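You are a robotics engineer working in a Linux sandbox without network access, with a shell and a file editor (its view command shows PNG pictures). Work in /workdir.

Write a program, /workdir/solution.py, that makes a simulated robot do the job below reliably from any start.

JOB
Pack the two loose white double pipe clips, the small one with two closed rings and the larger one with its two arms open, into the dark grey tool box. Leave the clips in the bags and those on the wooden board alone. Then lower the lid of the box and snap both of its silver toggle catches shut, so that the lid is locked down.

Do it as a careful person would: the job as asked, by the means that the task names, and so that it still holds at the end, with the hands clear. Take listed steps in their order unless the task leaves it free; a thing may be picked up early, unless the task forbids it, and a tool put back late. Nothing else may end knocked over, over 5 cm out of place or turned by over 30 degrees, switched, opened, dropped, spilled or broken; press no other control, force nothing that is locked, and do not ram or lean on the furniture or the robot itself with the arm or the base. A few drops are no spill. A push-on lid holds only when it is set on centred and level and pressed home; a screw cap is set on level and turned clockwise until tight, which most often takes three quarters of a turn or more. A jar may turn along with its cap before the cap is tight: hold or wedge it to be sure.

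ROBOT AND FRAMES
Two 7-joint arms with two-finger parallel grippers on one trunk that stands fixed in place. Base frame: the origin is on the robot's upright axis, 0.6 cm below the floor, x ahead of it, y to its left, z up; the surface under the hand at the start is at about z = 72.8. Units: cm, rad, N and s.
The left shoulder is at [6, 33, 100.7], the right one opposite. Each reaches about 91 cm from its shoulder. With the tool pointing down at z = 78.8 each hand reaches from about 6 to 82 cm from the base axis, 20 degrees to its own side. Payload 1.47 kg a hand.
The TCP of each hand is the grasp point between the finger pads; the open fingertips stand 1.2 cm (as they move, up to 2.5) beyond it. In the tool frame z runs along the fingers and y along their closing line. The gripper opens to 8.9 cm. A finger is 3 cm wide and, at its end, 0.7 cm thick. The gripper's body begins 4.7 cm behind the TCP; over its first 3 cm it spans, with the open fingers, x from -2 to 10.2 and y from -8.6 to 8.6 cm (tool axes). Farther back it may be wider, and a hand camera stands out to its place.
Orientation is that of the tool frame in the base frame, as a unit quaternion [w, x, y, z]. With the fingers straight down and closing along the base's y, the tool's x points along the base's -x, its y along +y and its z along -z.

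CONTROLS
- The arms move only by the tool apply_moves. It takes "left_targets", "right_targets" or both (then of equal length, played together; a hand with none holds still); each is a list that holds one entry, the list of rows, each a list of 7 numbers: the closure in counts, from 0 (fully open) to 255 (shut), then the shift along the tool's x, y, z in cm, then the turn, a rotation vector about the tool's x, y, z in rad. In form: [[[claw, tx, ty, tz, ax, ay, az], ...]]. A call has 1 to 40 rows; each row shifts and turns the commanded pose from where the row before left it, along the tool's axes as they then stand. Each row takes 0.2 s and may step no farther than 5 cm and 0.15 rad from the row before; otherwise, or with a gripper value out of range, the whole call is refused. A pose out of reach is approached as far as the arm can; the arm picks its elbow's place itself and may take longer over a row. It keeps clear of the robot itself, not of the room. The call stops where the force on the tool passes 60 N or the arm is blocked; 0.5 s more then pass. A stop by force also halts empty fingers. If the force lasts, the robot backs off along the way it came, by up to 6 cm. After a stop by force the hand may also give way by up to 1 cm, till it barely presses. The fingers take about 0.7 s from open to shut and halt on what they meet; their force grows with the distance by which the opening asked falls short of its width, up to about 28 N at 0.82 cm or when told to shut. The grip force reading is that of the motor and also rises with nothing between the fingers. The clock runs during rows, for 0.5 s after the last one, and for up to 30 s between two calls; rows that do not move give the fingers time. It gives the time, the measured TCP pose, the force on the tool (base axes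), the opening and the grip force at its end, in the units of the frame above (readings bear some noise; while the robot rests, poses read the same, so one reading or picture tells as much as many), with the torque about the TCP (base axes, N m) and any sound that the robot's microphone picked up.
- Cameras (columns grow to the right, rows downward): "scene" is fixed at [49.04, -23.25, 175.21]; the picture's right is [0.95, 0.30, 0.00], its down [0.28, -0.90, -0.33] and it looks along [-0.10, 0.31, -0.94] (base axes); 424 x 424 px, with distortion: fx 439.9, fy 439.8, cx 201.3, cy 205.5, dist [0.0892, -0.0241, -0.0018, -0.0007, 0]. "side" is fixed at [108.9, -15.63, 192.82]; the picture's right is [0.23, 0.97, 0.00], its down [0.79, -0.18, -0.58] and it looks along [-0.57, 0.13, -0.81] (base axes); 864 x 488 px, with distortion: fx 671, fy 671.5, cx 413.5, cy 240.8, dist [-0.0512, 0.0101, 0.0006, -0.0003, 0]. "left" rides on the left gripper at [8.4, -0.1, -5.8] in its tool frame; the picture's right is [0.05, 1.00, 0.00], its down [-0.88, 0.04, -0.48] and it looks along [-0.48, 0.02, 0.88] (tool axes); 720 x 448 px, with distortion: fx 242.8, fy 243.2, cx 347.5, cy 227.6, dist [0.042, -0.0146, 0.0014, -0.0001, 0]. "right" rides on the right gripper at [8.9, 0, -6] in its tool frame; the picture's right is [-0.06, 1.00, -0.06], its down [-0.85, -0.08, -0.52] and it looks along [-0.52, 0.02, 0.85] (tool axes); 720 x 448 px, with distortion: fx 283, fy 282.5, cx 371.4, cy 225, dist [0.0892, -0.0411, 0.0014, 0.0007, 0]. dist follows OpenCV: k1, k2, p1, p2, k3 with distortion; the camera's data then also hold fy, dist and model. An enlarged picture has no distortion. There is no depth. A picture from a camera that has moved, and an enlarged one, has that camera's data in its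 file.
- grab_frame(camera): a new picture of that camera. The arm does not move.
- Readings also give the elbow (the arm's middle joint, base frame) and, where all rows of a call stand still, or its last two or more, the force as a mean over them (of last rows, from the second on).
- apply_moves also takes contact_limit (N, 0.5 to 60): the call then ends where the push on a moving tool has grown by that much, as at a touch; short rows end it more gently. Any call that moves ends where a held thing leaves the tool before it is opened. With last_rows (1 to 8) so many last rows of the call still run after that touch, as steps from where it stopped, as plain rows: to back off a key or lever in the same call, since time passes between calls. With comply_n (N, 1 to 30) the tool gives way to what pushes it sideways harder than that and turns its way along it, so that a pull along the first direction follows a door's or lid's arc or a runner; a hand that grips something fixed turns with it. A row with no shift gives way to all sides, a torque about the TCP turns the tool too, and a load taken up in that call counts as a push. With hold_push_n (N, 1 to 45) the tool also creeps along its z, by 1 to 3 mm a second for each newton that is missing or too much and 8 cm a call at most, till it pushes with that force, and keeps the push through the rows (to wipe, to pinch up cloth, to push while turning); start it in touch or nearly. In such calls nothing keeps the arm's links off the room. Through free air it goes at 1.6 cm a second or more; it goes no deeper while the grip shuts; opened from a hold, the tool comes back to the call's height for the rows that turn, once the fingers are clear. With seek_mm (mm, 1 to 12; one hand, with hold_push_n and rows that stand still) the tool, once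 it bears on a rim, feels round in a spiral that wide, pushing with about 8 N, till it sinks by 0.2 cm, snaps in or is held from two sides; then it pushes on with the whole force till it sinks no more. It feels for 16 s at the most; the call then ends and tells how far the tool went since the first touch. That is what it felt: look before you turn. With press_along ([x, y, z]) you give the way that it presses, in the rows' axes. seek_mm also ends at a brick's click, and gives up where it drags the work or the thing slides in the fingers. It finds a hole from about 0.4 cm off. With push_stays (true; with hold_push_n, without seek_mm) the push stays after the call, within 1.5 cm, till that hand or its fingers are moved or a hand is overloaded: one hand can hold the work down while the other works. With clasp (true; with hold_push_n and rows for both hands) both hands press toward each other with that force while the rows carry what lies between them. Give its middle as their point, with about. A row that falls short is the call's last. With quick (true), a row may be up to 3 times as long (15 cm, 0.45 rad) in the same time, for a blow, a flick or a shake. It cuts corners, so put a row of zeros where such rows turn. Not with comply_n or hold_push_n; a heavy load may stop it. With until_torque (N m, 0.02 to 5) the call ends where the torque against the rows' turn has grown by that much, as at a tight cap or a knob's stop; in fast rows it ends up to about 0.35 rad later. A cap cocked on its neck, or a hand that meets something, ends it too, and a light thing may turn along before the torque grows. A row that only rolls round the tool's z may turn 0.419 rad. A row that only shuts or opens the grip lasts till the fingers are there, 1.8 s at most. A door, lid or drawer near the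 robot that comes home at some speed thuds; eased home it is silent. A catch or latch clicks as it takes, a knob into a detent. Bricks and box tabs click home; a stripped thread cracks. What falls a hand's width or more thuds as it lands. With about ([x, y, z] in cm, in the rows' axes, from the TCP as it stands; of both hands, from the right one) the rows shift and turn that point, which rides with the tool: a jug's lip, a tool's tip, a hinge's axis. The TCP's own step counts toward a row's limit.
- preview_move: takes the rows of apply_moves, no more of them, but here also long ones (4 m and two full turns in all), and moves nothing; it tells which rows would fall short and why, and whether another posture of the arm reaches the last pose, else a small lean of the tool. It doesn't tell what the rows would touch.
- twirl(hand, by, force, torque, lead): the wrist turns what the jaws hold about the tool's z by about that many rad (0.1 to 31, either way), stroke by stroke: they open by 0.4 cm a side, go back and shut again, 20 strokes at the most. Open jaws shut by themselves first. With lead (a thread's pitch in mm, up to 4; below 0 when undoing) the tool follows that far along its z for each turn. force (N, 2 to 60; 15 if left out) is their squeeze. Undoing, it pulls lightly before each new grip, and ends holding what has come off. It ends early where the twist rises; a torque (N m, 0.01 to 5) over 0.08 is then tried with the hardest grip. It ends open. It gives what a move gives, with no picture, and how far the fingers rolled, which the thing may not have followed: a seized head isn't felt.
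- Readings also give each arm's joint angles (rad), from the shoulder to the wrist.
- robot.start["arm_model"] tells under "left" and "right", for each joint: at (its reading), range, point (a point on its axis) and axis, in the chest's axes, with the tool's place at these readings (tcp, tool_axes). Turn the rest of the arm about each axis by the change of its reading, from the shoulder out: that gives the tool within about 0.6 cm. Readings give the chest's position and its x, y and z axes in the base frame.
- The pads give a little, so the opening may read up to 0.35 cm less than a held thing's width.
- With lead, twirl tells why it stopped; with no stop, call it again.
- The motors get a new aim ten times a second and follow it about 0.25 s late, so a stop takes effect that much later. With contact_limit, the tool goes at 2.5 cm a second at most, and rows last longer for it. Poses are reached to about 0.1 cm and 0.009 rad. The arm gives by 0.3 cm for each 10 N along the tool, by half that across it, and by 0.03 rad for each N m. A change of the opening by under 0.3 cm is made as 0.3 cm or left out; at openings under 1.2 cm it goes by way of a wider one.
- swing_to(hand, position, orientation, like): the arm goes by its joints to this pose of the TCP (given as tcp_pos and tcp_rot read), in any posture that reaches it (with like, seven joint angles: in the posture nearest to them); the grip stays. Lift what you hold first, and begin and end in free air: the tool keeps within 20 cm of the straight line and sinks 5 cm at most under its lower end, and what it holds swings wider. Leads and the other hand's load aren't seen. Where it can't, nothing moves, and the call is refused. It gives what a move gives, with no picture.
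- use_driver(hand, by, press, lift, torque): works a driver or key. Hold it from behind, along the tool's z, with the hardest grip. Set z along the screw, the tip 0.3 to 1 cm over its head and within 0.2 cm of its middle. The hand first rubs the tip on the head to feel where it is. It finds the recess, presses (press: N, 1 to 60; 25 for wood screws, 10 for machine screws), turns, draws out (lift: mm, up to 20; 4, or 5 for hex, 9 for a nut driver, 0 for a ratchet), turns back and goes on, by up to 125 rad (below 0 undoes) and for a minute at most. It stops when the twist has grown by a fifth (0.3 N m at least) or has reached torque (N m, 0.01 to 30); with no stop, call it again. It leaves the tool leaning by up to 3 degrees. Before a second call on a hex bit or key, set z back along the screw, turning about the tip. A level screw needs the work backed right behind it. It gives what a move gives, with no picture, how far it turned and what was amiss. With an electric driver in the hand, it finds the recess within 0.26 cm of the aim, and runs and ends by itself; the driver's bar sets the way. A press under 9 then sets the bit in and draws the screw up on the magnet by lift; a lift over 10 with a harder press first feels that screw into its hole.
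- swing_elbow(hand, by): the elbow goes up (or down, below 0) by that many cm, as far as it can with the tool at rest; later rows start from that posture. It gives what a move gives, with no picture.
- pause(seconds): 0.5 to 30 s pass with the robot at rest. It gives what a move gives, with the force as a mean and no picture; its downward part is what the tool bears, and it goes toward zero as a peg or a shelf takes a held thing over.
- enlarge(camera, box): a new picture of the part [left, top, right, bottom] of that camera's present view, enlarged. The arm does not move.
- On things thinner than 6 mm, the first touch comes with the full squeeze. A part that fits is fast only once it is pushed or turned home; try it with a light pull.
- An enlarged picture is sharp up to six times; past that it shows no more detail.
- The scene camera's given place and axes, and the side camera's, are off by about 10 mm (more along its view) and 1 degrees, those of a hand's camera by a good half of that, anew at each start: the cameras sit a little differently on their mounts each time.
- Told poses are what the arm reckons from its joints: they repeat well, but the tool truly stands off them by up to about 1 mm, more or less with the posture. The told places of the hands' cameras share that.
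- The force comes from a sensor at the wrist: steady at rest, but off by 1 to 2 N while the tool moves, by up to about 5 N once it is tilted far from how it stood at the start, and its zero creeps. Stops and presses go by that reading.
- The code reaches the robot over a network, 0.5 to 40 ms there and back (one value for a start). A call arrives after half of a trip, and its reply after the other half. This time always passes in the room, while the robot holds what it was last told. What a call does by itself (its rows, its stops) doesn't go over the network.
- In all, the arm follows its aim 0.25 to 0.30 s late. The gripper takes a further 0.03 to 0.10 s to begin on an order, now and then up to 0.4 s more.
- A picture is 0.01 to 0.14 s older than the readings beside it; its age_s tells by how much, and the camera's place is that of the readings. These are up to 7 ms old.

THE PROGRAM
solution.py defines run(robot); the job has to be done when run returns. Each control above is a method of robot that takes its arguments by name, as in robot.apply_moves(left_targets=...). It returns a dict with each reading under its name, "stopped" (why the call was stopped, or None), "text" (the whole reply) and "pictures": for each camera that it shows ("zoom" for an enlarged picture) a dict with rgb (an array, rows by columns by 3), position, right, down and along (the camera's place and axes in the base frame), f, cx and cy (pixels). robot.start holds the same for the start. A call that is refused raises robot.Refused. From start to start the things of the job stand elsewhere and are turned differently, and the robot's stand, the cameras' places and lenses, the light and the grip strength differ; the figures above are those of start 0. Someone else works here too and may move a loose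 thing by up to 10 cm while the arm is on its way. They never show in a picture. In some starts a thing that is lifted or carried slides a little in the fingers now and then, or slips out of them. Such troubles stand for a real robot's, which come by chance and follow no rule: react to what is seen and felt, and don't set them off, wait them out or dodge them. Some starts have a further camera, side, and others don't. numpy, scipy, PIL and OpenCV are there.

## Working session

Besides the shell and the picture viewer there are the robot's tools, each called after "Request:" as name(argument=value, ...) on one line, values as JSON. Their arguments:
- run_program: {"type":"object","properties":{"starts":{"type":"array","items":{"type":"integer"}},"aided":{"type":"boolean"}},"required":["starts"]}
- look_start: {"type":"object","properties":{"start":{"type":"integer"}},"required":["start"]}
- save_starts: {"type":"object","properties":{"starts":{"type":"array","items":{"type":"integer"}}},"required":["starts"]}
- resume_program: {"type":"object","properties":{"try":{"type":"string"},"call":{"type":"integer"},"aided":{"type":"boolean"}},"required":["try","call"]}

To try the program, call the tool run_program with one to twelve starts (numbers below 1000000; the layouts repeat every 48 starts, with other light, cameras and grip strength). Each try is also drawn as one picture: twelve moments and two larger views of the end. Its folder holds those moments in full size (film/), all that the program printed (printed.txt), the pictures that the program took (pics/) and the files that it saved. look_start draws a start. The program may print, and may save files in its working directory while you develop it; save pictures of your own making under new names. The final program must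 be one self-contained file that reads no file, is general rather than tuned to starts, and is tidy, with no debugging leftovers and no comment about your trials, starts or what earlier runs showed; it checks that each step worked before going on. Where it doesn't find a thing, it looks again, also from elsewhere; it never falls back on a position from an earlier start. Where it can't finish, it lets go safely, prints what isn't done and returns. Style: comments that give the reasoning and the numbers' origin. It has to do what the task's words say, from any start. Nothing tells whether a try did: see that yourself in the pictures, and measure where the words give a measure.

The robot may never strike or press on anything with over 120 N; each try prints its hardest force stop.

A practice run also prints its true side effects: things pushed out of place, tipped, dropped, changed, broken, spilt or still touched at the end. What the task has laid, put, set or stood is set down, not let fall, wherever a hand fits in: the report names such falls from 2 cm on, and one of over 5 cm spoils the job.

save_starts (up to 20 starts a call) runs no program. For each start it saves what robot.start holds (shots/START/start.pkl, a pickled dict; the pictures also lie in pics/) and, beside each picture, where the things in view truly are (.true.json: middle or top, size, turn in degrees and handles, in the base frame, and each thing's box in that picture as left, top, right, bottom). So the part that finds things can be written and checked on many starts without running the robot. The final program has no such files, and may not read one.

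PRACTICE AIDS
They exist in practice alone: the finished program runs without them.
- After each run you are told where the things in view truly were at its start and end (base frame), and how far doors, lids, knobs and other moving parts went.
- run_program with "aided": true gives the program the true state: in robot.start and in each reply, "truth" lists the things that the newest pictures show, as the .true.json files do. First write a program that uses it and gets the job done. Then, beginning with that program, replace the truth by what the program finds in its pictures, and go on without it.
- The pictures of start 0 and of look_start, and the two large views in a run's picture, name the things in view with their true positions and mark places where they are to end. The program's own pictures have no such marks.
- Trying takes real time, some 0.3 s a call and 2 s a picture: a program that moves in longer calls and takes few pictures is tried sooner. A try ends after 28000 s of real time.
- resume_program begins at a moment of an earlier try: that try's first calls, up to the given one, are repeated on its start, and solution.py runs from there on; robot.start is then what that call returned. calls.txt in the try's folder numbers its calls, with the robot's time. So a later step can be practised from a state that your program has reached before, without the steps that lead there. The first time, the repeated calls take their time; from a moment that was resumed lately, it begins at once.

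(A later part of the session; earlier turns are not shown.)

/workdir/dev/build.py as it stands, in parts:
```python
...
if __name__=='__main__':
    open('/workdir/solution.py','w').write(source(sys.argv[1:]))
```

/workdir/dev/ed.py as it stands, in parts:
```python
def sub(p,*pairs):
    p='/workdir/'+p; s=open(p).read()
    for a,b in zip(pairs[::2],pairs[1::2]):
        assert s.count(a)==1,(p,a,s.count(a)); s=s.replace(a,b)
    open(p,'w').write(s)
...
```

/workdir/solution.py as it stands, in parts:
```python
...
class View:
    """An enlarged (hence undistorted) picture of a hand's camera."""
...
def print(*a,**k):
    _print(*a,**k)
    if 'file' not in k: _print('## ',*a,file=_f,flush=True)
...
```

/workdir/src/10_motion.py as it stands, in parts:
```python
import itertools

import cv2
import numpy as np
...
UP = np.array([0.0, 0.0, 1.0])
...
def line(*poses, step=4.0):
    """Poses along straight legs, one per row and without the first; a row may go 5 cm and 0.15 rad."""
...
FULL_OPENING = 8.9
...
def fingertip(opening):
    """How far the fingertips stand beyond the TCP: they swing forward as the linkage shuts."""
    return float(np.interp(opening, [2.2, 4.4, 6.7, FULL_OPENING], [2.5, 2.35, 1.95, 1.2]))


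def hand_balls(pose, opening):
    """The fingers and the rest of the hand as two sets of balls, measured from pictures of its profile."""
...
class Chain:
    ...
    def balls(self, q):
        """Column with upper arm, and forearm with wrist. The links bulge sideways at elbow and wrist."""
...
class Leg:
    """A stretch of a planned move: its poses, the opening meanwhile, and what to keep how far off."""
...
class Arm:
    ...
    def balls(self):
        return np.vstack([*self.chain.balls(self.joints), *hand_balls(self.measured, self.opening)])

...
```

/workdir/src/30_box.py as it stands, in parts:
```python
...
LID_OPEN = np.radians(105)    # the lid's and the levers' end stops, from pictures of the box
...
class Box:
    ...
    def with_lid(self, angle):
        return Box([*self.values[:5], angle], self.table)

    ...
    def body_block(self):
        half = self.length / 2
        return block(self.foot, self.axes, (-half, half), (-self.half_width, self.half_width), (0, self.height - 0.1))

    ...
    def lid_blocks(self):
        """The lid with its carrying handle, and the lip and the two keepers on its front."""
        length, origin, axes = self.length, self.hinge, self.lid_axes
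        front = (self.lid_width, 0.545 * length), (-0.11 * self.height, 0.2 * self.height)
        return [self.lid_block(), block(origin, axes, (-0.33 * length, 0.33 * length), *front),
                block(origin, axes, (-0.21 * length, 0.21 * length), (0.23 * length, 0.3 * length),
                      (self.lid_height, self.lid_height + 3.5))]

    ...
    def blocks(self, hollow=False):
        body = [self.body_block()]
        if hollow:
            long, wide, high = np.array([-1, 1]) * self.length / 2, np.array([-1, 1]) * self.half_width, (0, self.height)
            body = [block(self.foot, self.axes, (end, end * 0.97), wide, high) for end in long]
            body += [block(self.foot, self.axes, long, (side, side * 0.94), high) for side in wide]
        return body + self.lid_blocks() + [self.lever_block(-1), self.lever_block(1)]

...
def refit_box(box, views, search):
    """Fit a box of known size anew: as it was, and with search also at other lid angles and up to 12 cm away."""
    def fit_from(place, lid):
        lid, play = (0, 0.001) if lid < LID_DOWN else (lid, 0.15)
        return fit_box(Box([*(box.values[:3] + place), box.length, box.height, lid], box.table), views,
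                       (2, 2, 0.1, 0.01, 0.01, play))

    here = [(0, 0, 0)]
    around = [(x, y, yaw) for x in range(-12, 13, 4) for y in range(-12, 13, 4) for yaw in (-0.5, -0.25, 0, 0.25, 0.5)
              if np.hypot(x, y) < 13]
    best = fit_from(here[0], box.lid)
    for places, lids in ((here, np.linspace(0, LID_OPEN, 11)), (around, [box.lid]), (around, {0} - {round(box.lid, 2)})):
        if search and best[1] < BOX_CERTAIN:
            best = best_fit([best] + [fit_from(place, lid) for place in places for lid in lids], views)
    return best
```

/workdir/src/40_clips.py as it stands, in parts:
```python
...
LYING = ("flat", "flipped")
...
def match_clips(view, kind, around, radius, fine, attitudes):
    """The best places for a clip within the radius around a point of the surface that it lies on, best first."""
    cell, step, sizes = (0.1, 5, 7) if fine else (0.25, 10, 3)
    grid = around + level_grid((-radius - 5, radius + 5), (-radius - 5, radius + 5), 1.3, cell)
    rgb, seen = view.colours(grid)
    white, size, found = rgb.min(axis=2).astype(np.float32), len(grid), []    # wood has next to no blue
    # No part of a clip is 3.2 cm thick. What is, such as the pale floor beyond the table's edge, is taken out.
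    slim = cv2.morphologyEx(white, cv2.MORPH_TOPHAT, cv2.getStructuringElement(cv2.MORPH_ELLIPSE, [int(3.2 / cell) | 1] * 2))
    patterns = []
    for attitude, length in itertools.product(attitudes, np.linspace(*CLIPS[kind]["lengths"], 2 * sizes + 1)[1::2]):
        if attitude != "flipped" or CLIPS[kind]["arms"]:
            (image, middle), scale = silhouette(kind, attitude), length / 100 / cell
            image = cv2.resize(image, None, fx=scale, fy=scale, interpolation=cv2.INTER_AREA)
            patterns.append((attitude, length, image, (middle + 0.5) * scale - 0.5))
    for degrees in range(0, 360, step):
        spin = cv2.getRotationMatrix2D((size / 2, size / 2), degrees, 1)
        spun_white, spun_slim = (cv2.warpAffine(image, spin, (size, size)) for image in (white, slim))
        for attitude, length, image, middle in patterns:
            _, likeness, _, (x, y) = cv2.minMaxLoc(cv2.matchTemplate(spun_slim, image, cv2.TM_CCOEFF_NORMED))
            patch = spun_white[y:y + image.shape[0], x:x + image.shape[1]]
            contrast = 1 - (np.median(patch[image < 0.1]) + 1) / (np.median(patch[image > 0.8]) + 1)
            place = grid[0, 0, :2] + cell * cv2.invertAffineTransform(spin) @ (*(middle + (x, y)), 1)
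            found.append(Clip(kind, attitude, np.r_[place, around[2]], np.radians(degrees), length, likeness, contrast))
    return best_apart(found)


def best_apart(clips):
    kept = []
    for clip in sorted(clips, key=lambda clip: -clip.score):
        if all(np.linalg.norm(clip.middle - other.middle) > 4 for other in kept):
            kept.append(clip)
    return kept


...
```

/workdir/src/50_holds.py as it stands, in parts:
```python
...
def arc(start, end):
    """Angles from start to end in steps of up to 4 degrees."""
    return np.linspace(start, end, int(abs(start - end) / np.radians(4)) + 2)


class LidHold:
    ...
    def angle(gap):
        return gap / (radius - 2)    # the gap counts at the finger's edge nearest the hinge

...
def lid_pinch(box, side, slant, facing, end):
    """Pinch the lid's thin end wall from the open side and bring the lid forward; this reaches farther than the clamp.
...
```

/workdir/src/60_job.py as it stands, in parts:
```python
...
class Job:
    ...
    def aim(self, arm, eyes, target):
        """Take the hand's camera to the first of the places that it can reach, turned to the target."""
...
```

```bash
cd /workdir && cat src/50_holds.py; sed -n 1,260p src/60_job.py
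```

```text
# --------------------------------------------------------------------------- ways to take hold
CLUTTER_HEIGHT = 6.0    # the tallest fittings and bags on the table


def slab(top):
    """The table, or the table with what is on it, up to this height; it begins ahead of the robot's plate."""
    return block(np.zeros(3), np.eye(3), (25, 150), (-150, 150), (0, top))


def fingertips_on(point, axes, opening):
    """The pose that has the fingertips round the point, with their lowest corner at the point's level."""
    dip = 1.5 * abs(axes[2, 0]) + (opening / 2 + 0.7) * abs(axes[2, 1])
    return point + UP * dip - axes[:, 2] * fingertip(opening), axes


class Grasp:
    """A way to take a clip: across at a place along it, which needs least room, or (None) by its foot's two ends."""

    def __init__(self, clip, place, facing, roll, pitch):
        self.kind, self.place = clip.kind, place
        upright, endwise = clip.attitude == "upright", place is None
        self.width = clip.length * (1.02 if endwise else CLIP_THICKNESS if upright else CLIP_WIDTH)
        self.opening = min(self.width + (3.0 if upright else 1.8), FULL_OPENING)    # a standing clip is seen less exactly
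        self.cost = endwise + 4 * abs(roll) + 12 * pitch ** 2
        axes = frame(-UP, facing * (clip.across if endwise else clip.along)) @ turn((roll, 0, 0)) @ turn((0, pitch, 0))
        aside = -0.14 * clip.across * (not upright) if endwise else place / 100 * clip.along
        self.touching = fingertips_on(clip.middle + aside * clip.length, axes, self.opening)
        self.holding = fingertips_on(clip.middle + aside * clip.length + 0.25 * UP, axes, self.width)
        self.offset = self.holding[0] - clip.middle
        self.load = np.array([[*(clip.along * share * clip.length + UP - self.offset) @ axes, 2.0]
                              for share in (-0.35, 0.35)])


def grasps(clip, ground, blocks, missed):
    """The grasps that keep off the box, best first: little lean, room beside the neighbours, no miss at that place."""
    rated, places = [], CLIPS[clip.kind]["grips"] + ((None,) if clip.attitude in LYING else ())
    for place, facing, pitch in itertools.product(places, (1, -1), (0, 0.13, -0.13, 0.26, -0.26, 0.39, -0.39)):
        for roll in (0,) if place is None else (0, 0.16, -0.16):    # with more, the upper finger passes over the clip
            grasp = Grasp(clip, place, facing, roll, pitch)
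            balls = np.vstack(hand_balls(grasp.touching, grasp.opening))
            low = balls[balls[:, 2] - balls[:, 3] < clip.middle[2] + CLUTTER_HEIGHT - 1]
            room, ground_room = gap_to_blocks(balls, blocks), (ground(low) - low[:, 3]).min()
            # Of equal grasps, take the one with the clip toward the hand's camera.
            hiding = 0.01 * grasp.offset @ grasp.holding[1][:, 0]
            if room > 0.6:
                comfort = 0.5 * min(room, 1.5) + 5 * min(ground_room, 0.6)
                rated.append((grasp.cost + hiding + 2 * missed.count(place) - comfort, grasp))
    return [grasp for _, grasp in sorted(rated, key=lambda pair: pair[0])]


def set_downs(grasp, box, taken, shoulder):
    """Spots on the box's floor with the pose that lays the held clip there, best first.

    Best is level, with room for the hand between the walls, clear of the spots taken, and near the arm.
    """
    blocks, rated = box.blocks(hollow=True), []
    spots = [box.at(along * (box.length / 2 - 5.5), back * (box.half_width - 6), box.floor - box.table)
             for along in np.linspace(-1, 1, 13) for back in np.linspace(-1, 1, 5)]
    # At 0.34 rad one end of the clip lands first, and its middle has about 1 cm left to settle.
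    tilts = [np.zeros(3)] + [size * axis for size in (0.17, -0.17, 0.34, -0.34) for axis in (box.along, box.back)]
    square = bearing(box.along) - bearing(grasp.holding[1][:, 0])
    for tilt, yaw in itertools.product(tilts, np.arange(12) * np.pi / 6):
        rotation = turn(tilt) @ turn(UP * (square + yaw))
        pose = rotation @ grasp.offset + UP * 3.5 * np.linalg.norm(tilt), rotation @ grasp.holding[1]
        balls = np.vstack(hand_balls(pose, grasp.opening))
        for spot in spots:
            stretch = np.linalg.norm(backed(pose, WRIST_TO_TCP)[0] + spot - shoulder)
            room = gap_to_blocks(balls + (*spot, 0), blocks) if stretch < WRIST_REACH else 0
            if room > 0.7:
                crowding = sum(max(0, 10 - np.linalg.norm(spot - other)) for other in taken)
                cost = 6 * np.linalg.norm(tilt) - min(room, 2.0) + crowding + 0.02 * stretch
                rated.append((cost, spot, shifted(pose, spot)))
    return [entry[1:] for entry in sorted(rated, key=lambda entry: entry[0])]


def lid_legs(box, stations):
    """Legs through (lid angle, pose, opening) stations, with the lid standing at each one's angle."""
    fixed = [slab(box.table + CLUTTER_HEIGHT), box.lever_block(-1), box.lever_block(1)]
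    return [Leg(line(before, pose, step=2.0), opening, fixed, 0.25, [box.body_block(), *box.with_lid(angle).lid_blocks()])
            for (_, before, _), (angle, pose, opening) in zip(stations, stations[1:])]


def arc(start, end):
    """Angles from start to end in steps of up to 4 degrees."""
    return np.linspace(start, end, int(abs(start - end) / np.radians(4)) + 2)


class LidHold:
    """A planned hold on the lid: the pose to begin from, and legs to reach in, to swing the lid and to let go."""

    def __init__(self, box, reach, swing, release, width):
        self.begin, self.opening, self.width = reach[1], reach[2], width
        self.start, self.end = box.lid, release[-1][0]
        self.reach = lid_legs(box, [reach, (*swing[0][:2], self.opening)])
        self.swing = lid_legs(box, swing)
        self.release = lid_legs(box, swing[-1:] + release)
        self.legs = self.reach + self.swing + self.release


def lid_clamp(box, side, slant, facing):
    """Clamp the lid's whole height at one end and bring it down. Pushed or held loosely, it would drag the box.

    The lower finger ends up between lid and box. It then tips into a ramp, 0.3 cm clear of the box's
    rim, and draws back so that the lid slides down it; drawn out level, it would take the box along.
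    """
    out, top = np.array([side, 0.0, 0.0]), np.array([0.0, 0.0, 1.0])
    radius = box.lid_width - 4.5    # clear of the rounded corner
    fingers = turn(top * side * slant) @ -out
    axes = frame(fingers, facing * np.cross(top, fingers))

    def pose(angle, opening, depth, ramp=0.0):
        """The lower finger bears the lid's rim, with its tip this deep inside."""
        tip, lid = turn(np.cross(out, top) * ramp), box.with_lid(angle).lid_axes
        place = (side * 0.495 * box.length, radius, 0) + tip @ (top * opening / 2 + fingers * (depth - fingertip(opening)))
        return box.hinge + lid @ place, lid @ tip @ axes

    def angle(gap):
        return gap / (radius - 2)    # the gap counts at the finger's edge nearest the hinge

    height, depth = box.lid_height, 2.5
    stop, level = angle(1.7 + (FULL_OPENING - height) / 2), angle(1.7)
    swing = [(a, pose(a, height, depth), height) for a in arc(box.lid, stop)]
    release = [(a, pose(a, opening, depth), opening)
               for a, opening in np.linspace((stop, height), (level, FULL_OPENING), 7)[1:]]
    # The finger is 1.2 cm thick, and 0.7 cm over its last 1.3 cm. A steeper ramp would set the upper finger on the lid.
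    for gap, inside, ramp in ((1.7, 2.4, 0.13), (1.7, 2.3, 0.26), (1.75, 2.1, 0.39), (1.8, 1.8, 0.52), (1.7, 1.3, 0.55),
                              (1.5, 0.8, 0.55), (1.25, 0.4, 0.55), (1.05, 0, 0.55), (0, -4.6, 0.55)):
        release.append((angle(gap), pose(angle(gap), FULL_OPENING, inside, ramp), FULL_OPENING))
    return LidHold(box, (box.lid, backed(swing[0][1], 6), FULL_OPENING), swing, release, height)


def lid_pinch(box, side, slant, facing, end):
    """Pinch the lid's thin end wall from the open side and bring the lid forward; this reaches farther than the clamp.

    The wall tapers by 0.1 rad, and the fingers have to match that, or their squeeze twists the box round.
    """
    fingers = np.array([0, -np.sin(slant), np.cos(slant)])
    axes = turn((0, -0.1 * side, 0)) @ frame(fingers, np.array([0.0, facing, 0.0]))
    place = np.array([side * 0.495 * box.length, box.lid_width - 5.0, 0]) + axes[:, 2] * (2.4 - fingertip(0))
    swing = []
    for angle in arc(box.lid, end):
        lid = box.with_lid(angle).lid_axes
        swing.append((angle, (box.hinge + lid @ place, lid @ axes), 0.6))
    release = [(end, backed(swing[-1][1], distance), 3.0) for distance in (0, 6)]
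    return LidHold(box, (box.lid, backed(swing[0][1], 6), 3.0), swing, release, 0.6)


def lid_clamps(box, sides):
    return [lid_clamp(box, side, slant, facing)
            for slant in (0, 0.25, 0.5, -0.25) for side in sides for facing in (-1, 1)]


def lid_pinches(box, side, end):
    return [lid_pinch(box, side, slant, facing, end) for slant in (0.6, 0.7, 0.8, 0.5, 0.4, 0.2, 0) for facing in (1, -1)]


def lever_sweep(box, side, lean, sway, facing):
    """The pose to begin from, and the leg in which the shut fingers take a lever's bent tab up along its arc.

    The fingers lean from upright toward the box, and sway sideways. From 0.8 rad of sway on they reach under
    the lever from its side; with less, their edge slides up along the tab.
    """
    fingers = turn(box.back * sway) @ (box.back * np.sin(lean) - UP * np.cos(lean))
    axes, sideways, poses = frame(fingers, facing * box.back), abs(sway) > 0.8, []
    # Points along the four edges of the shut fingers, counted from their tip.
    edges = np.array([(x, y * (0.7 if back < 1.3 else 1.2), -back)
                      for x in (-1.5, 1.5) for y in (-1, 1) for back in np.arange(0, 5, 0.2)]) @ axes.T
    at_lever = edges[np.abs(edges @ box.along) < box.lever_width / 2]
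    for angle in arc(LEVER_OPEN + 0.2 * sideways, 0):
        outward, share = box.lever(angle + np.pi / 2), angle / LEVER_OPEN
        tab = box.pivot(side) + box.lever_length * box.lever(angle) + 0.8 * outward
        if sideways:
            tip = tab - 0.6 * box.lever(angle) - outward * (at_lever @ outward).min()
        else:
            # Past the tab by 2.2 cm at first and 0.9 cm at last; clear of it at first and short of the detent at last.
            clear = np.interp(share, [0, 0.3, 0.8, 1], [0.3, 0, -0.2, 0.5])
            tip = tab + fingers * (0.9 + 1.3 * share) - facing * axes[:, 0] * (1.5 + clear)
        poses.append((tip - fingers * fingertip(0), axes))
    outside = shifted(poses[0], -(4 if sideways else 1.5) * box.back)
    begin = shifted(outside, 4 * UP - (0.5 if sideways else 2.5) * box.back)
    path = line(begin, outside, *poses, step=1.5)
    return begin, Leg(path, 0, [slab(box.table + 3)], 0.8, [box.body_block(), *box.lid_blocks()])


def lever_sweeps(box, side):
    """Best are fingers that get well under the lever; upright ones lift it by friction alone."""
    frontal, sideways = (0, 0.3, 0.55, 0.75), (0.85, 0.95, 1.07, 1.2)
    for group in (((0.7, 0.55, 0.4), frontal), ((0.55, 0.4, 0.32, 0.25), sideways), ((0.25, 0.12, 0), frontal)):
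        for lean, sway in sorted(itertools.product(*group), key=lambda pair: 0.6 * pair[1] - pair[0]):
            for signed, facing in itertools.product(sorted({sway, -sway}), (1, -1)):
                yield lever_sweep(box, side, lean, signed, facing)


def lid_presses(box, side, shoulder, makeshift):
    """Ways to hold the shut lid down with the fingertips, each as the pose above it and the leg down from there.

    The best are in line with the catch: farther aside, the push on the catch spins the box about the fingers.
    Such spots, and a hand that leans far over for more reach, are makeshifts.
    """
    spots, leans = [(0.28, 0.13), (0.28, 0.02), (0.28, -0.1), (0.2, 0.15), (0.2, -0.12)], [0, 0.25, 0.5]
    if makeshift:
        spots += [(0.1, 0.15), (0.1, -0.12), (0, -0.12)]
        leans += [0.75, 1.0]
    for (along, back), lean, veer in itertools.product(spots, leans, (0, 0.8, -0.8)):
        spot = box.at(side * along * box.length, back * box.length, box.height + box.lid_height)
        outward = heading(bearing(spot - shoulder) + veer)
        for roll in (0, 1.2, -1.2):
            pose = fingertips_on(spot, frame(outward * lean - UP, turn(UP * roll) @ outward), 0)
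            above = shifted(pose, UP * (4 + box.lid_width * np.sin(max(box.lid, 0))))
            body, lid, *fittings = box.with_lid(0).blocks()
            yield above, Leg(line(above, pose), 0, fittings, 0.7, [body, lid])


# --------------------------------------------------------------------------- the job
EMPTY = 0.5    # shut fingers that read less hold no clip, which is over 1.2 cm thick any way round


class Job:
    def __init__(self, robot):
        self.robot = robot
        readings = dict(robot.start)
        self.arms = self.left, self.right = [Arm(robot, hand, readings) for hand in ("left", "right")]
        self.left.other, self.right.other = self.right, self.left
        self.cameras = {arm: Camera(robot.start["pictures"][arm.hand], arm.measured) for arm in self.arms}
        self.start_height = min(arm.pose[0][2] for arm in self.arms)
        self.parked = {}        # arm -> the pose in which it was last parked
        self.box = None
        self.views = []         # the pictures taken before anything was touched, for the calibration
        self.table_felt = False
        self.false_alarm = False    # whether the last doubt about the box's place was unfounded
        self.overview = []      # the first wide pictures of the table, each after its arm and that arm's pose
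        self.lost_at = {}       # kind of clip -> where it was missed or slipped
        self.missed = {kind: [] for kind in CLIPS}    # the places on it at which a grasp has failed
        self.settled = set()    # the kinds that may stay as they lie, if that is in the box
        self.packed = {}        # kind of clip -> where it lies, in the box's axes
        self.on_lid = {}        # arm -> the hold that it has on the lid
        self.latched = set()    # sides

    # ---- getting about

    def obstacles(self):
        if self.box is None:
            return [slab(self.start_height - 8)]    # until the box is found, stay about as high as the hands began
        return [slab(self.box.table + CLUTTER_HEIGHT), *self.box.blocks()]

    def go(self, arm, pose, then=()):
        """Take the hand to the pose, if there is a way that also allows the legs after it."""
        path = arm.route(pose, self.obstacles(), then)
        if path:
            arm.move(path, within=2.5)    # over a long way, a slight turn of the rows' axes adds up
            if not arm.is_at(pose, 0.5):
                arm.move(line(arm.pose, pose))
        return bool(path)

    def nearest_arms(self, point):
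        return sorted(self.arms, key=lambda arm: np.linalg.norm(arm.chain.shoulder - point))

    def park(self, arm, make_way=True):
        """Take the hand up and out to its own side, from where its camera watches the box."""
        if arm in self.on_lid or arm in self.parked and arm.is_at(self.parked[arm], 1.0):
            return
        foot = arm.chain.shoulder * (1, 1, 0)
        eyes = [foot + 36 * heading(angle * np.sign(foot[1])) + UP * (self.box.table + height)
                for height in (52, 62) for angle in (0.45, 0.15, 0.8)]
        if not self.aim(arm, eyes, self.box.at(0, 0, self.box.height)):
            if not make_way:
                raise Setback(f"the {arm.hand} hand found no way back")
            for each in (arm.other, arm):    # the other arm may be barring the way
                self.park(each, make_way=False)
        arm.raise_elbow(self.obstacles())
        self.parked[arm] = arm.pose

    # ---- looking

    def aim(self, arm, eyes, target):
        """Take the hand's camera to the first of the places that it can reach, turned to the target."""
        camera = self.cameras[arm]
        for eye, roll in itertools.product(eyes, (0, 0.8, -0.8, 1.6, -1.6)):
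            axes = frame(target - eye, heading(bearing(eye - arm.chain.shoulder) + roll)) @ camera.sight.T
            if self.go(arm, (eye - axes @ camera.offset, axes)):
                return True
        return False

    def picture(self, arm, target=None, radius=None):
        """The hand camera's whole view, or the part of it within the radius around the target."""
        camera = self.cameras[arm]
        corners = np.array([(0, 0), camera.size])
        if target is not None:
            p, R = arm.measured
            x, y, depth = (R.T @ (target - p) - camera.offset) @ camera.axes
            half = min(camera.f * radius / depth, camera.size[1] / 2)
            middle = np.clip(camera.centre + camera.f * np.array([x, y]) / depth, half, camera.size - half)
            corners = np.array([middle - half, middle + half])
        reply = self.robot.enlarge(camera=arm.hand, box=corners.astype(int).ravel().tolist())
        view = View(reply["pictures"]["zoom"], camera, np.vstack([*hand_balls(arm.measured, arm.opening), arm.other.balls()]))
        if not self.table_felt and len(self.views) < 12:
            self.views.append(view)
        return view

    def look_down(self, target, height, radius=None):
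        """A picture from as straight above the target as an arm can manage, or None."""
        for arm in self.nearest_arms(target):
            self.park(arm.other)
            homeward = unit((arm.chain.shoulder - target) * (1, 1, 0))
            eyes = [target + UP * (height + higher) + homeward * nearer for nearer in (0, 6, 14) for higher in (0, 8, 20)]
            if self.aim(arm, eyes, target):
                return self.picture(arm, target if radius else None, radius)
        return None

    def survey(self):
        """Picture the table from several places; from these learn the cameras' errors, the table and the box."""
        for arm in self.arms:
            self.overview.append((arm, arm.pose, self.picture(arm)))
            arm.raise_elbow(self.obstacles())
        # (hand, camera's place, where it looks): the tours cover what the two arms can reach.
        tours = ([(self.left, (45, 38), (55, 22)), (self.right, (48, -3), (55, 5)),
                  (self.right, (45, -38), (55, -18)), (self.left, (52, 12), (54, 8))],
                 [(self.left, (60, 45), (60, 35)), (self.right, (62, -15), (60, -5)),
                  (self.right, (35, -30), (55, -10)), (self.left, (35, 20), (55, 15))])
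        for tour in tours:
            for arm, eye, target in tour:
                if self.aim(arm, [np.r_[eye, self.start_height + 8]], np.r_[target, self.start_height - 45]):
                    self.overview.append((arm, arm.pose, self.picture(arm)))
            table = calibrate(self.views)
            box, support = find_open_box(self.views, table) if table else (None, 0)
            if support > (BOX_LIKELY if tour is tours[-1] else BOX_CERTAIN):
                self.box = box
                return
        raise Setback("the tool box was not found")

    def learn_table(self, height):
        """A fingertip has felt the table: redo the calibration and the box with that height."""
        self.table_felt = True
        calibrate(self.views, height)
        box, support = fit_box(Box(self.box.values, height), self.views, (1, 1, 0.05, 1, 1, 0.05), (1.0, 0.6, 0.6))
        self.box = box if support > BOX_LIKELY else Box(self.box.values, height)

    def inspect_box(self):
        """Find the box and its lid's angle anew with the free hands' cameras; if need be, from further places too."""
        views, free = [], [arm for arm in self.arms if arm not in self.on_lid]
        for ahead, aside, height in ((12, 24, 54), (22, 30, 48), (0, 22, 62)):
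            for arm in free:
                eye = self.box.at(0, -ahead, height) + (0, aside * np.sign(arm.chain.shoulder[1]), 0)
                home = np.r_[40, arm.chain.shoulder[1], eye[2]]
                eyes = [eye + (home - eye) * share for share in (0, 0.3, 0.6, 1)]
                if not self.aim(arm, eyes[:2], self.box.at(0, 0, self.box.height)):
                    self.park(arm.other)
                    self.aim(arm, eyes, self.box.at(0, 0, self.box.height))
                if arm.opening < EMPTY:
                    arm.grip(FULL_OPENING)    # shut fingers hide more of the view
            views += [self.picture(arm) for arm in free]
            # A box that is held by its lid cannot have gone far, and the hand tells the lid's angle best.
            box, support = refit_box(self.box, views, search=not self.on_lid)
            if support > BOX_LIKELY:
                self.box = box.with_lid(self.box.lid) if self.on_lid else box
                return
        raise Setback("the tool box was lost from sight")

    def box_has_stayed(self):
        """Check the box's place from where the hands are. If that leaves a doubt, they go off to inspect it."""
        before = self.box
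        box, support = refit_box(before, [self.picture(arm) for arm in self.arms], search=False)
        if self.false_alarm or support > BOX_LIKELY and box.agrees_with(before):
            self.false_alarm = False
            return True
        self.inspect_box()
        self.false_alarm = self.box.agrees_with(before)
        return False

    def wide_views(self, kind):
        """Sets of pictures in which to seek a clip: where it was last known first, then the table part by part."""
        parts = [(52, -28), (52, 0), self.box.foot[:2], (45, -48), (66, -30), (52, 28), (52, 52)]
        if kind in self.lost_at:
            parts.insert(0, self.lost_at[kind][:2])
        else:
            yield [view for _, _, view in self.overview]
        for part in parts:
            view = self.look_down(np.r_[part, self.box.table], 46)
            if view:
                yield [view]

    def close_look(self, kind, place, radius, attitudes):
        """The best match for a clip near the place, with the picture; None if no camera gets there."""
        place = np.r_[place[:2], self.box.floor if self.box.covers(place) else self.box.table]
        view = self.look_down(place, 28, 11)
        return view and (match_clips(view, kind, place, radius, True, attitudes)[0], view)

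    def find_fallen_clip(self, kind):
        """A clip that stands on edge or lies across something matches poorly, but it shows as a change on the table."""
        by_distance = sorted(self.overview, key=lambda entry: np.linalg.norm(entry[2].eye - self.lost_at[kind]))
        for arm, pose, before in by_distance[:4]:
            self.park(arm.other)
            if self.go(arm, pose):
                place = newcomer(before, self.picture(arm), self.box.table, self.packed_spots())
                found = place is not None and self.close_look(kind, place, 2, ATTITUDES)
                # The second look is from right above it, where its unknown height does not shift it.
                found = found and self.close_look(kind, found[0].middle, 2, ATTITUDES)
                if found and found[0].score > CLIP_POSSIBLE:
                    return found
        return None

    def find_clip(self, kind):
        """Check the likely places in the wide pictures from close by. Returns the clip and the close picture."""
        checked = self.packed_spots()
        for number, views in enumerate(self.wide_views(kind)):
            hints = best_apart(hint for view in views
                               for hint in match_clips(view, kind, np.r_[view.eye[:2], self.box.table], 36, False, LYING))
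            for hint in hints[:2]:
                # A likely place gets one close look, a very likely one two.
                looks = sum(np.linalg.norm(hint.middle - place) < 3 for place in checked)
                if looks < sum(hint.score > least for least in (CLIP_LIKELY, CLIP_CERTAIN)):
                    checked.append(hint.middle)
                    found = self.close_look(kind, hint.middle, 8, LYING)
                    if found and found[0].score > CLIP_CERTAIN:
                        return found
            found = number == 0 and kind in self.lost_at and self.find_fallen_clip(kind)
            if found:
                return found
        raise Setback(f"the {kind} clip was not found")

    # ---- the clips

    def packed_spots(self):
        return [self.box.at(*spot) for spot in self.packed.values()]

    def set_down_plans(self, arm, grasp):
        """(spot, pose above the rim, leg down from there) for each way to lay the clip in the box."""
        box = self.box
        for spot, pose in set_downs(grasp, box, self.packed_spots(), arm.chain.shoulder)[:400]:
            above = shifted(pose, UP * (box.height + 4))
            leg = Leg(line(above, pose, step=3.0), grasp.opening, box.blocks(hollow=True), 0.6)
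            if arm.chain.elbow_up(pose) is not None and arm.can_do(above, [leg]):
                yield spot, above, leg

    def approach_clip(self, clip, view):
        """Choose a hand and a grasp that also serve for the box, and hold the fingers above the clip."""
        blocks = self.box.blocks(hollow=True)
        options = grasps(clip, free_ground(view, clip), blocks, self.missed[clip.kind])
        for arm in self.nearest_arms(clip.middle):
            self.park(arm.other)
            tried = 0
            for grasp in options:
                above = shifted(grasp.touching, UP * (self.box.height + 4))
                leg = Leg(line(above, grasp.touching, step=3.0), grasp.opening, blocks, 0.5)
                if tried < 8 and arm.can_do(above, [leg]):
                    tried += 1
                    if any(self.set_down_plans(arm, grasp)) and self.go(arm, above, [leg]):
                        return arm, grasp
        raise Setback(f"the {clip.kind} clip is out of reach")

    def pick(self, clip, view):
        """Take the clip and lift it above the box's rim. Returns the arm that has it."""
        kind = clip.kind
        arm, grasp = self.approach_clip(clip, view)
        above, self.lost_at[kind] = arm.pose, clip.middle
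        try:
            # A last look, from as low as the fingers leave the clip in sight: it may have been moved meanwhile.
            arm.move(line(above, shifted(grasp.touching, UP * 9)))
            again = match_clips(self.picture(arm, clip.middle, 8), kind, clip.middle, 2, True, [clip.attitude])[0]
            if not again.agrees_with(clip):
                raise Setback(f"the {kind} clip is no longer where it was")
            self.missed[kind].append(grasp.place)    # until it proves good
            arm.grip(grasp.opening)
            higher = arm.feel(grasp.touching, -UP, 6.5, 1.0)
            if higher is None or higher > 1.0:
                raise Setback(f"the fingers did not come down on the table beside the {kind} clip")
            arm.move(line(arm.pose, shifted(grasp.holding, UP * higher)))
            if not -1.0 < arm.grip(0) - grasp.width < 0.6:
                raise Setback(f"the {kind} clip was not gripped")
        except Setback:
            arm.grip(grasp.opening)
```

```bash
cd /workdir && sed -n 260,520p src/60_job.py; awk 'length>120{print FILENAME": "FNR": "length}' src/*.py
```

```text
            arm.grip(grasp.opening)
            arm.move(line(arm.pose, above))
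            raise
        arm.grasp, self.missed[kind] = grasp, []
        self.settled.discard(kind)
        if not self.table_felt:
            self.learn_table(clip.middle[2] + higher)
        arm.move(line(arm.pose, above, step=2.5))
        return arm

    def lay_down(self, arm, pose):
        """From above the pose, lower the held clip until it touches, let go of it and come back up."""
        above = arm.pose
        higher = arm.feel(pose, -UP, 6.5, 1.5)
        if arm.opening < EMPTY or higher is None or higher > 2.5:    # a clip that has slid lands a little early
            arm.move(line(arm.pose, above))
            raise Setback("the clip did not come down where it should")
        arm.move(line(arm.pose, shifted(arm.pose, UP * 0.1)))
        arm.grip(arm.grasp.opening - 0.4)
        arm.grasp = None
        clear = shifted(arm.pose, UP * 2)
        arm.move(line(arm.pose, clear, step=0.7) + line(clear, above))
        arm.grip(FULL_OPENING)

    def carry_to_box(self, arm):
        """Bring the held clip above a spot of the box's floor. Returns the spot and the pose that lays it there."""
        for _ in range(3):
            plans = self.set_down_plans(arm, arm.grasp)
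            plan = next(((spot, leg.path[-1]) for spot, above, leg in plans if self.go(arm, above, [leg])), None)
            if plan and self.box_has_stayed():
                return plan
            if plan is None:
                self.inspect_box()
        raise Setback("the box is out of reach")

    def pack(self, kind):
        arm = next((arm for arm in self.arms if arm.grasp), None)
        if arm:
            self.inspect_box()    # the last attempt failed with the clip still in hand
        else:
            clip, view = self.find_clip(kind)
            if not self.box.covers(clip.middle):
                arm = self.pick(clip, view)
            elif kind not in self.settled:
                self.settled.add(kind)    # it has fallen in; if the hand gets at it, it is laid down properly
                arm = self.pick(clip, view)
        if arm:
            spot, pose = self.carry_to_box(arm)
            self.lost_at[kind] = spot
            self.lay_down(arm, pose)
            self.settled.add(kind)
            clip = match_clips(self.picture(arm, spot, 9), kind, spot, 4, True, ATTITUDES)[0]
            if clip.score < CLIP_POSSIBLE or not self.box.covers(clip.middle):
                raise Setback(f"the {kind} clip is not seen in the box")
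        self.packed[kind] = (clip.middle - self.box.foot) @ self.box.axes

    # ---- the lid

    def lid_plans(self):
        """Ways to begin lowering the lid: an arm, its holds, and the end at which the other hand takes over, if so.

        Where the open lid's end is too far off to clamp, one hand brings it forward and keeps hold of it until the
        other has it: let go half way, the lid falls.
        """
        def possible(arm, holds):
            return [hold for hold in holds if arm.can_do(hold.begin, hold.legs)]

        box, arms = self.box, self.nearest_arms(self.box.foot)[::-1]    # the farther arm has more room for its wrist
        for arm in arms:
            yield arm, possible(arm, lid_clamps(box, (-1, 1))), None
        for angle, arm in itertools.product((0.95, 1.15, 1.35, 0.8, 1.5), arms):
            own_end = np.sign(arm.chain.shoulder[1] * box.lid_axes[1, 0])
            clamps = possible(arm, lid_clamps(box.with_lid(angle), [own_end]))
            for pinch in possible(arm.other, lid_pinches(box, -own_end, angle)) if clamps else []:
                taken = arm.other.swept(pinch.begin, pinch.reach + pinch.swing, only_last=True)
                if any(arm.can_do(clamp.begin, clamp.reach, taken) for clamp in clamps):
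                    yield arm.other, [pinch], own_end

    def approach_lid(self, arm, holds):
        """Go to the beginning of the first of the holds that the arm can get to, and return that, or None."""
        if holds:
            self.park(arm.other)
        return next((hold for hold in holds if self.go(arm, hold.begin, hold.legs)), None)

    def take_lid(self, arm, hold):
        arm.grip(hold.opening)
        try:
            arm.move(poses_of(hold.reach), contact_limit=8)
            if abs(arm.grip(0) - hold.width) > min(0.9, 0.8 * hold.width):
                raise Setback("the lid was not gripped")
        except Setback:
            arm.grip(hold.opening)
            arm.move(line(arm.pose, hold.begin, step=1.5))
            raise
        self.on_lid[arm] = hold

    def swing_lid(self, arm):
        hold = self.on_lid[arm]
        arm.move(poses_of(hold.swing), contact_limit=30)
        self.box = self.box.with_lid(hold.end)

    def leave_lid(self, arm):
        """Let go as planned. The last pull is brisk, so that the light box has no time to follow the finger."""
        *legs, last = self.on_lid.pop(arm).release
        arm.grip(legs[0].opening)
        arm.follow(poses_of(legs), [leg.opening for leg in legs for _ in leg.path], contact_limit=20)
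        arm.move(line(arm.pose, last.path[-1], step=8.0), quick=True)

    def put_lid_back(self, arm):
        """Give up a hold on the lid where it was taken, so that the lid neither falls nor catches the fingers."""
        hold = self.on_lid.pop(arm)
        path = poses_of(hold.reach)[-1:] + poses_of(hold.swing)
        arm.follow(line(arm.pose, *path[nearest(path, arm.pose)::-1]), contact_limit=30)
        self.box = self.box.with_lid(hold.start)
        arm.grip(hold.opening)
        arm.follow(line(arm.pose, backed(arm.pose, 7), step=1.0))

    def lower_lid(self):
        self.inspect_box()
        if self.box.lid < LID_DOWN:
            return
        for arm, holds, other_end in self.lid_plans():
            hold = self.approach_lid(arm, holds)
            if hold:
                break
        else:
            raise Setback("the lid is out of reach")
        if not self.box_has_stayed():
            raise Setback("the box may have been moved")
        self.take_lid(arm, hold)
        self.swing_lid(arm)
        if other_end:
            self.inspect_box()    # a pull at one end may have turned the box
            arm = arm.other
            hold = self.approach_lid(arm, lid_clamps(self.box, [other_end]))
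            if hold is None:
                raise Setback("the second hand found no way to the lid")
            self.take_lid(arm, hold)
            self.leave_lid(arm.other)
            self.park(arm.other)
            self.swing_lid(arm)
        self.leave_lid(arm)

    # ---- the catches

    def approach_catch(self, side):
        """Bring one hand before the catch and the other above the lid. Returns the first, its leg, and the other's aim."""
        box, tried = self.box, []
        options = itertools.product((False, True), lever_sweeps(box, side), self.nearest_arms(box.pivot(side)))
        for makeshift, (begin, sweep), arm in options:
            if tried.count((makeshift, arm)) < 16 and arm.can_do(begin, [sweep]):
                tried.append((makeshift, arm))
                holder, taken = arm.other, arm.swept(begin, [sweep])
                presses = (press for press in lid_presses(box, side, holder.chain.shoulder, makeshift)
                           if holder.can_do(press[0], press[1:], taken))
                presses = list(itertools.islice(presses, 4))
                if presses:
                    self.park(holder)
                    for hand in self.arms:
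                        if hand.asked > 0:
                            hand.grip(0)
                    if self.go(arm, begin, [sweep]):
                        for above, down in presses:
                            if self.go(holder, above, [down]) and arm.accepts(sweep.path):
                                return arm, sweep, down.path[-1]
        raise Setback("a catch is out of reach")

    def snap(self, side):
        """Hold the lid down, lift the catch's lever and push it on, a little at a time, until it clicks."""
        self.inspect_box()
        if self.box.lid > LID_DOWN:
            raise Setback("the lid has not come down")
        arm, sweep, on_lid = self.approach_catch(side)
        holder, above, back = arm.other, arm.other.pose, self.box.back
        try:
            higher = holder.feel(on_lid, -UP, 99, 1.0, 8)
            if higher is None or higher > 0.8:
                raise Setback("the lid does not sit on the box")
            self.box = self.box.with_lid(0)
            holder.bear_down(45)
            arm.heard = ""
            path = sweep.path
            for _ in range(3):    # a stop while the lever is still well out is a passing snag
                if not arm.follow(path, contact_limit=20) or arm.is_at(path[-1], 2.0):
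                    break
                path = line(arm.pose, *path[nearest(path, arm.pose):])
            # Arm and holder give by some mm for each step, so the push ends by its force or by the true travel.
            for _ in range(30):
                off = arm.measured[0] - sweep.path[-1][0]
                if "click" in arm.heard or not -1.5 < off @ back < 2.5 or -arm.force @ back > 48:
                    break
                arm.follow(line(arm.pose, shifted(arm.pose, 0.25 * back - 0.5 * (off - off @ back * back))))
            if "click" in arm.heard:
                self.latched.add(side)
            arm.ease_off(shifted(sweep.path[nearest(sweep.path, arm.pose)], -3.5 * back))
        finally:
            holder.ease_off(above)
        if side not in self.latched:
            raise Setback("a catch did not click")

    # ---- the whole

    def regroup(self):
        """After a setback, leave the lid and open the hands that have no clip."""
        for arm in reversed(list(self.on_lid)):
            self.put_lid_back(arm)
        for arm in self.arms:
            if arm.grasp and arm.grip(0) < EMPTY:
                print(f"The {arm.grasp.kind} clip has slipped from the fingers.")
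                self.lost_at[arm.grasp.kind], arm.grasp = arm.pose[0], None
            if not arm.grasp and arm.asked < FULL_OPENING:
                self.park(arm)
                arm.grip(FULL_OPENING)

    def give_up(self):
        """Lay a clip that is still in hand back where it was taken, and get the hands clear."""
        self.regroup()
        for arm in self.arms:
            if arm.grasp and self.go(arm, shifted(arm.grasp.holding, UP * (self.box.height + 4))):
                self.lay_down(arm, arm.grasp.holding)
        self.clear_hands()

    def clear_hands(self):
        for arm in sorted(self.arms, key=lambda arm: -arm.pose[0][2]):
            self.park(arm)

    def attempt(self, tries, step, *arguments):
        """Do the step, beginning it anew after a setback. Returns whether it worked."""
        for number in range(tries):
            try:
                if number:
                    self.regroup()
                step(*arguments)
                return True
            except (Setback, self.robot.Refused) as trouble:
                print(f"Setback: {trouble}.")
        return False


def run(robot):
    job = Job(robot)
    steps = [("find the tool box", 2, job.survey),
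             ("pack the small clip", 7, job.pack, "small"),
             ("pack the large clip", 7, job.pack, "large"),
             ("lower the lid", 5, job.lower_lid),
             ("snap the first catch shut", 4, job.snap, 1),
             ("snap the second catch shut", 4, job.snap, -1),
             ("take the hands away", 2, job.clear_hands)]
    while steps and job.attempt(*steps[0][1:]):
        steps.pop(0)
    if steps:
        if job.box:
            job.attempt(2, job.give_up)
        print("Not done: " + "; ".join(step[0] for step in steps) + ".")
    else:
        print("Both clips are in the box, the lid is down and both catches have clicked shut.")
src/30_box.py: 70: 121
src/30_box.py: 224: 121
src/40_clips.py: 71: 125
src/50_holds.py: 25: 122
src/50_holds.py: 81: 122
src/50_holds.py: 116: 123
src/50_holds.py: 156: 122
src/60_job.py: 84: 126
src/60_job.py: 94: 122
src/60_job.py: 196: 122
src/60_job.py: 406: 123
```

```bash
cd /workdir && cp -r src /tmp/src_bak_final && cat dev/ed.py && python3 - <<'EOF'
import sys
sys.path.insert(0,'dev')
from ed import sub
sub('src/10_motion.py', 'import itertools\n\nimport cv2', '''"""Pack the two loose pipe clips into the tool box, lower its lid and snap both catches shut.

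1. The hands' cameras picture the table from several places. Matching spots give the cameras' errors and the table's
   height, and an edge model gives the box's place, size and lid angle.
2. Each clip is found by its outline, taken after the fingertips have felt the table, and laid on the box's floor.
3. A hand clamps one end of the lid and brings it down along its arc. The box slides at under 3 N, so every motion
   that touches it follows its hinges.
4. For each catch, one hand presses the lid down, which also pins the box, while the other pushes the lever home.

Every step is checked by sight, force, finger opening or sound, and is begun anew with a fresh look if it failed.
Units are cm, rad and N, and places are in the base frame unless said otherwise.
"""
import itertools

import cv2''')
sub('src/30_box.py',
'''            long, wide, high = np.array([-1, 1]) * self.length / 2, np.array([-1, 1]) * self.half_width, (0, self.height)
''','''            long, wide = np.outer((self.length / 2, self.half_width), (-1, 1))
            high = 0, self.height
''',
'''    for places, lids in ((here, np.linspace(0, LID_OPEN, 11)), (around, [box.lid]), (around, {0} - {round(box.lid, 2)})):
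''','''    fallen_shut = [0] if box.lid > 0.005 else []
    for places, lids in ((here, np.linspace(0, LID_OPEN, 11)), (around, [box.lid]), (around, fallen_shut)):
''')
sub('src/40_clips.py',
'''    slim = cv2.morphologyEx(white, cv2.MORPH_TOPHAT, cv2.getStructuringElement(cv2.MORPH_ELLIPSE, [int(3.2 / cell) | 1] * 2))
''','''    disc = cv2.getStructuringElement(cv2.MORPH_ELLIPSE, [int(3.2 / cell) | 1] * 2)
    slim = cv2.morphologyEx(white, cv2.MORPH_TOPHAT, disc)
''')
sub('src/50_holds.py',
'''        self.opening = min(self.width + (3.0 if upright else 1.8), FULL_OPENING)    # a standing clip is seen less exactly
''','''        play = 3.0 if upright else 1.8    # a standing clip is seen less exactly
        self.opening = min(self.width + play, FULL_OPENING)
''',
'''    return [Leg(line(before, pose, step=2.0), opening, fixed, 0.25, [box.body_block(), *box.with_lid(angle).lid_blocks()])
''','''    return [Leg(line(before, pose, step=2.0), opening, fixed, 0.25,
                touched=[box.body_block(), *box.with_lid(angle).lid_blocks()])
''',
'''        place = (side * 0.495 * box.length, radius, 0) + tip @ (top * opening / 2 + fingers * (depth - fingertip(opening)))
''','''        rim = side * 0.495 * box.length, radius, 0
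        place = rim + tip @ (top * opening / 2 + fingers * (depth - fingertip(opening)))
''',
'''    return [lid_pinch(box, side, slant, facing, end) for slant in (0.6, 0.7, 0.8, 0.5, 0.4, 0.2, 0) for facing in (1, -1)]
''','''    return [lid_pinch(box, side, slant, facing, end)
            for slant in (0.6, 0.7, 0.8, 0.5, 0.4, 0.2, 0) for facing in (1, -1)]
''')
sub('src/60_job.py',
'''        view = View(reply["pictures"]["zoom"], camera, np.vstack([*hand_balls(arm.measured, arm.opening), arm.other.balls()]))
''','''        own_parts = np.vstack([*hand_balls(arm.measured, arm.opening), arm.other.balls()])
        view = View(reply["pictures"]["zoom"], camera, own_parts)
''',
'''            eyes = [target + UP * (height + higher) + homeward * nearer for nearer in (0, 6, 14) for higher in (0, 8, 20)]
''','''            eyes = [target + UP * (height + higher) + homeward * nearer
                    for nearer in (0, 6, 14) for higher in (0, 8, 20)]
''',
'''        """Bring one hand before the catch and the other above the lid. Returns the first, its leg, and the other's aim."""
''','''        """Bring one hand before the catch, the other above the lid. Returns the first, its leg and the other's aim."""
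''',
'''            hints = best_apart(hint for view in views
                               for hint in match_clips(view, kind, np.r_[view.eye[:2], self.box.table], 36, False, LYING))
''','''            hints = best_apart(hint for view in views for hint in
                               match_clips(view, kind, np.r_[view.eye[:2], self.box.table], 36, False, LYING))
''')
EOF
python3 dev/build.py && awk 'length>120{print FILENAME": "FNR": "length}' solution.py
python3 - <<'EOF'
import ast,re,collections
s=open('/workdir/solution.py').read()
t=ast.parse(s)
words=collections.Counter(re.findall(r'[A-Za-z_]\w*',re.sub(r'#.*','',re.sub(r'""".*?"""','',s,flags=re.S))))
for n in ast.walk(t):
    if isinstance(n,(ast.FunctionDef,ast.ClassDef)) and words[n.name]<2: print('unused def',n.name)
    if isinstance(n,ast.Attribute) and isinstance(n.ctx,ast.Store) and words[n.attr]<2: print('unused attr',n.attr)
for f in ast.walk(t):
    if isinstance(f,ast.FunctionDef):
        st={n.id for n in ast.walk(f) if isinstance(n,ast.Name) and isinstance(n.ctx,ast.Store)}|{a.arg for a in f.args.args}
        ld={n.id for n in ast.walk(f) if isinstance(n,ast.Name) and isinstance(n.ctx,ast.Load)}
        u=st-ld-{'_','self'}
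        if u: print(f.name,u)
for n in t.body:
    if isinstance(n,ast.Assign):
        for x in n.targets:
            if isinstance(x,ast.Name) and words[x.id]<2: print('unused const',x.id)
attrs_st={n.attr for n in ast.walk(t) if isinstance(n,ast.Attribute) and isinstance(n.ctx,ast.Store)}
attrs_ld={n.attr for n in ast.walk(t) if isinstance(n,ast.Attribute) and isinstance(n.ctx,ast.Load)}
print(attrs_st-attrs_ld)
EOF
grep -n -i -E "trial|start [0-9]|run [0-9]|earlier run|debug|open\(" solution.py; tail -5 solution.py; wc -l solution.py
```

```text
def sub(p,*pairs):
    p='/workdir/'+p; s=open(p).read()
    for a,b in zip(pairs[::2],pairs[1::2]):
        assert s.count(a)==1,(p,a,s.count(a)); s=s.replace(a,b)
    open(p,'w').write(s)
def between(p,a,b,new):
    p='/workdir/'+p; s=open(p).read(); i=s.index(a); j=s.index(b,i+1) if b else len(s)
    open(p,'w').write(s[:i]+new+s[j:])
unused def run
match_clips {'seen'}
{'contrast', 'likeness'}
        if job.box:
            job.attempt(2, job.give_up)
        print("Not done: " + "; ".join(step[0] for step in steps) + ".")
    else:
        print("Both clips are in the box, the lid is down and both catches have clicked shut.")
1671 solution.py
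```

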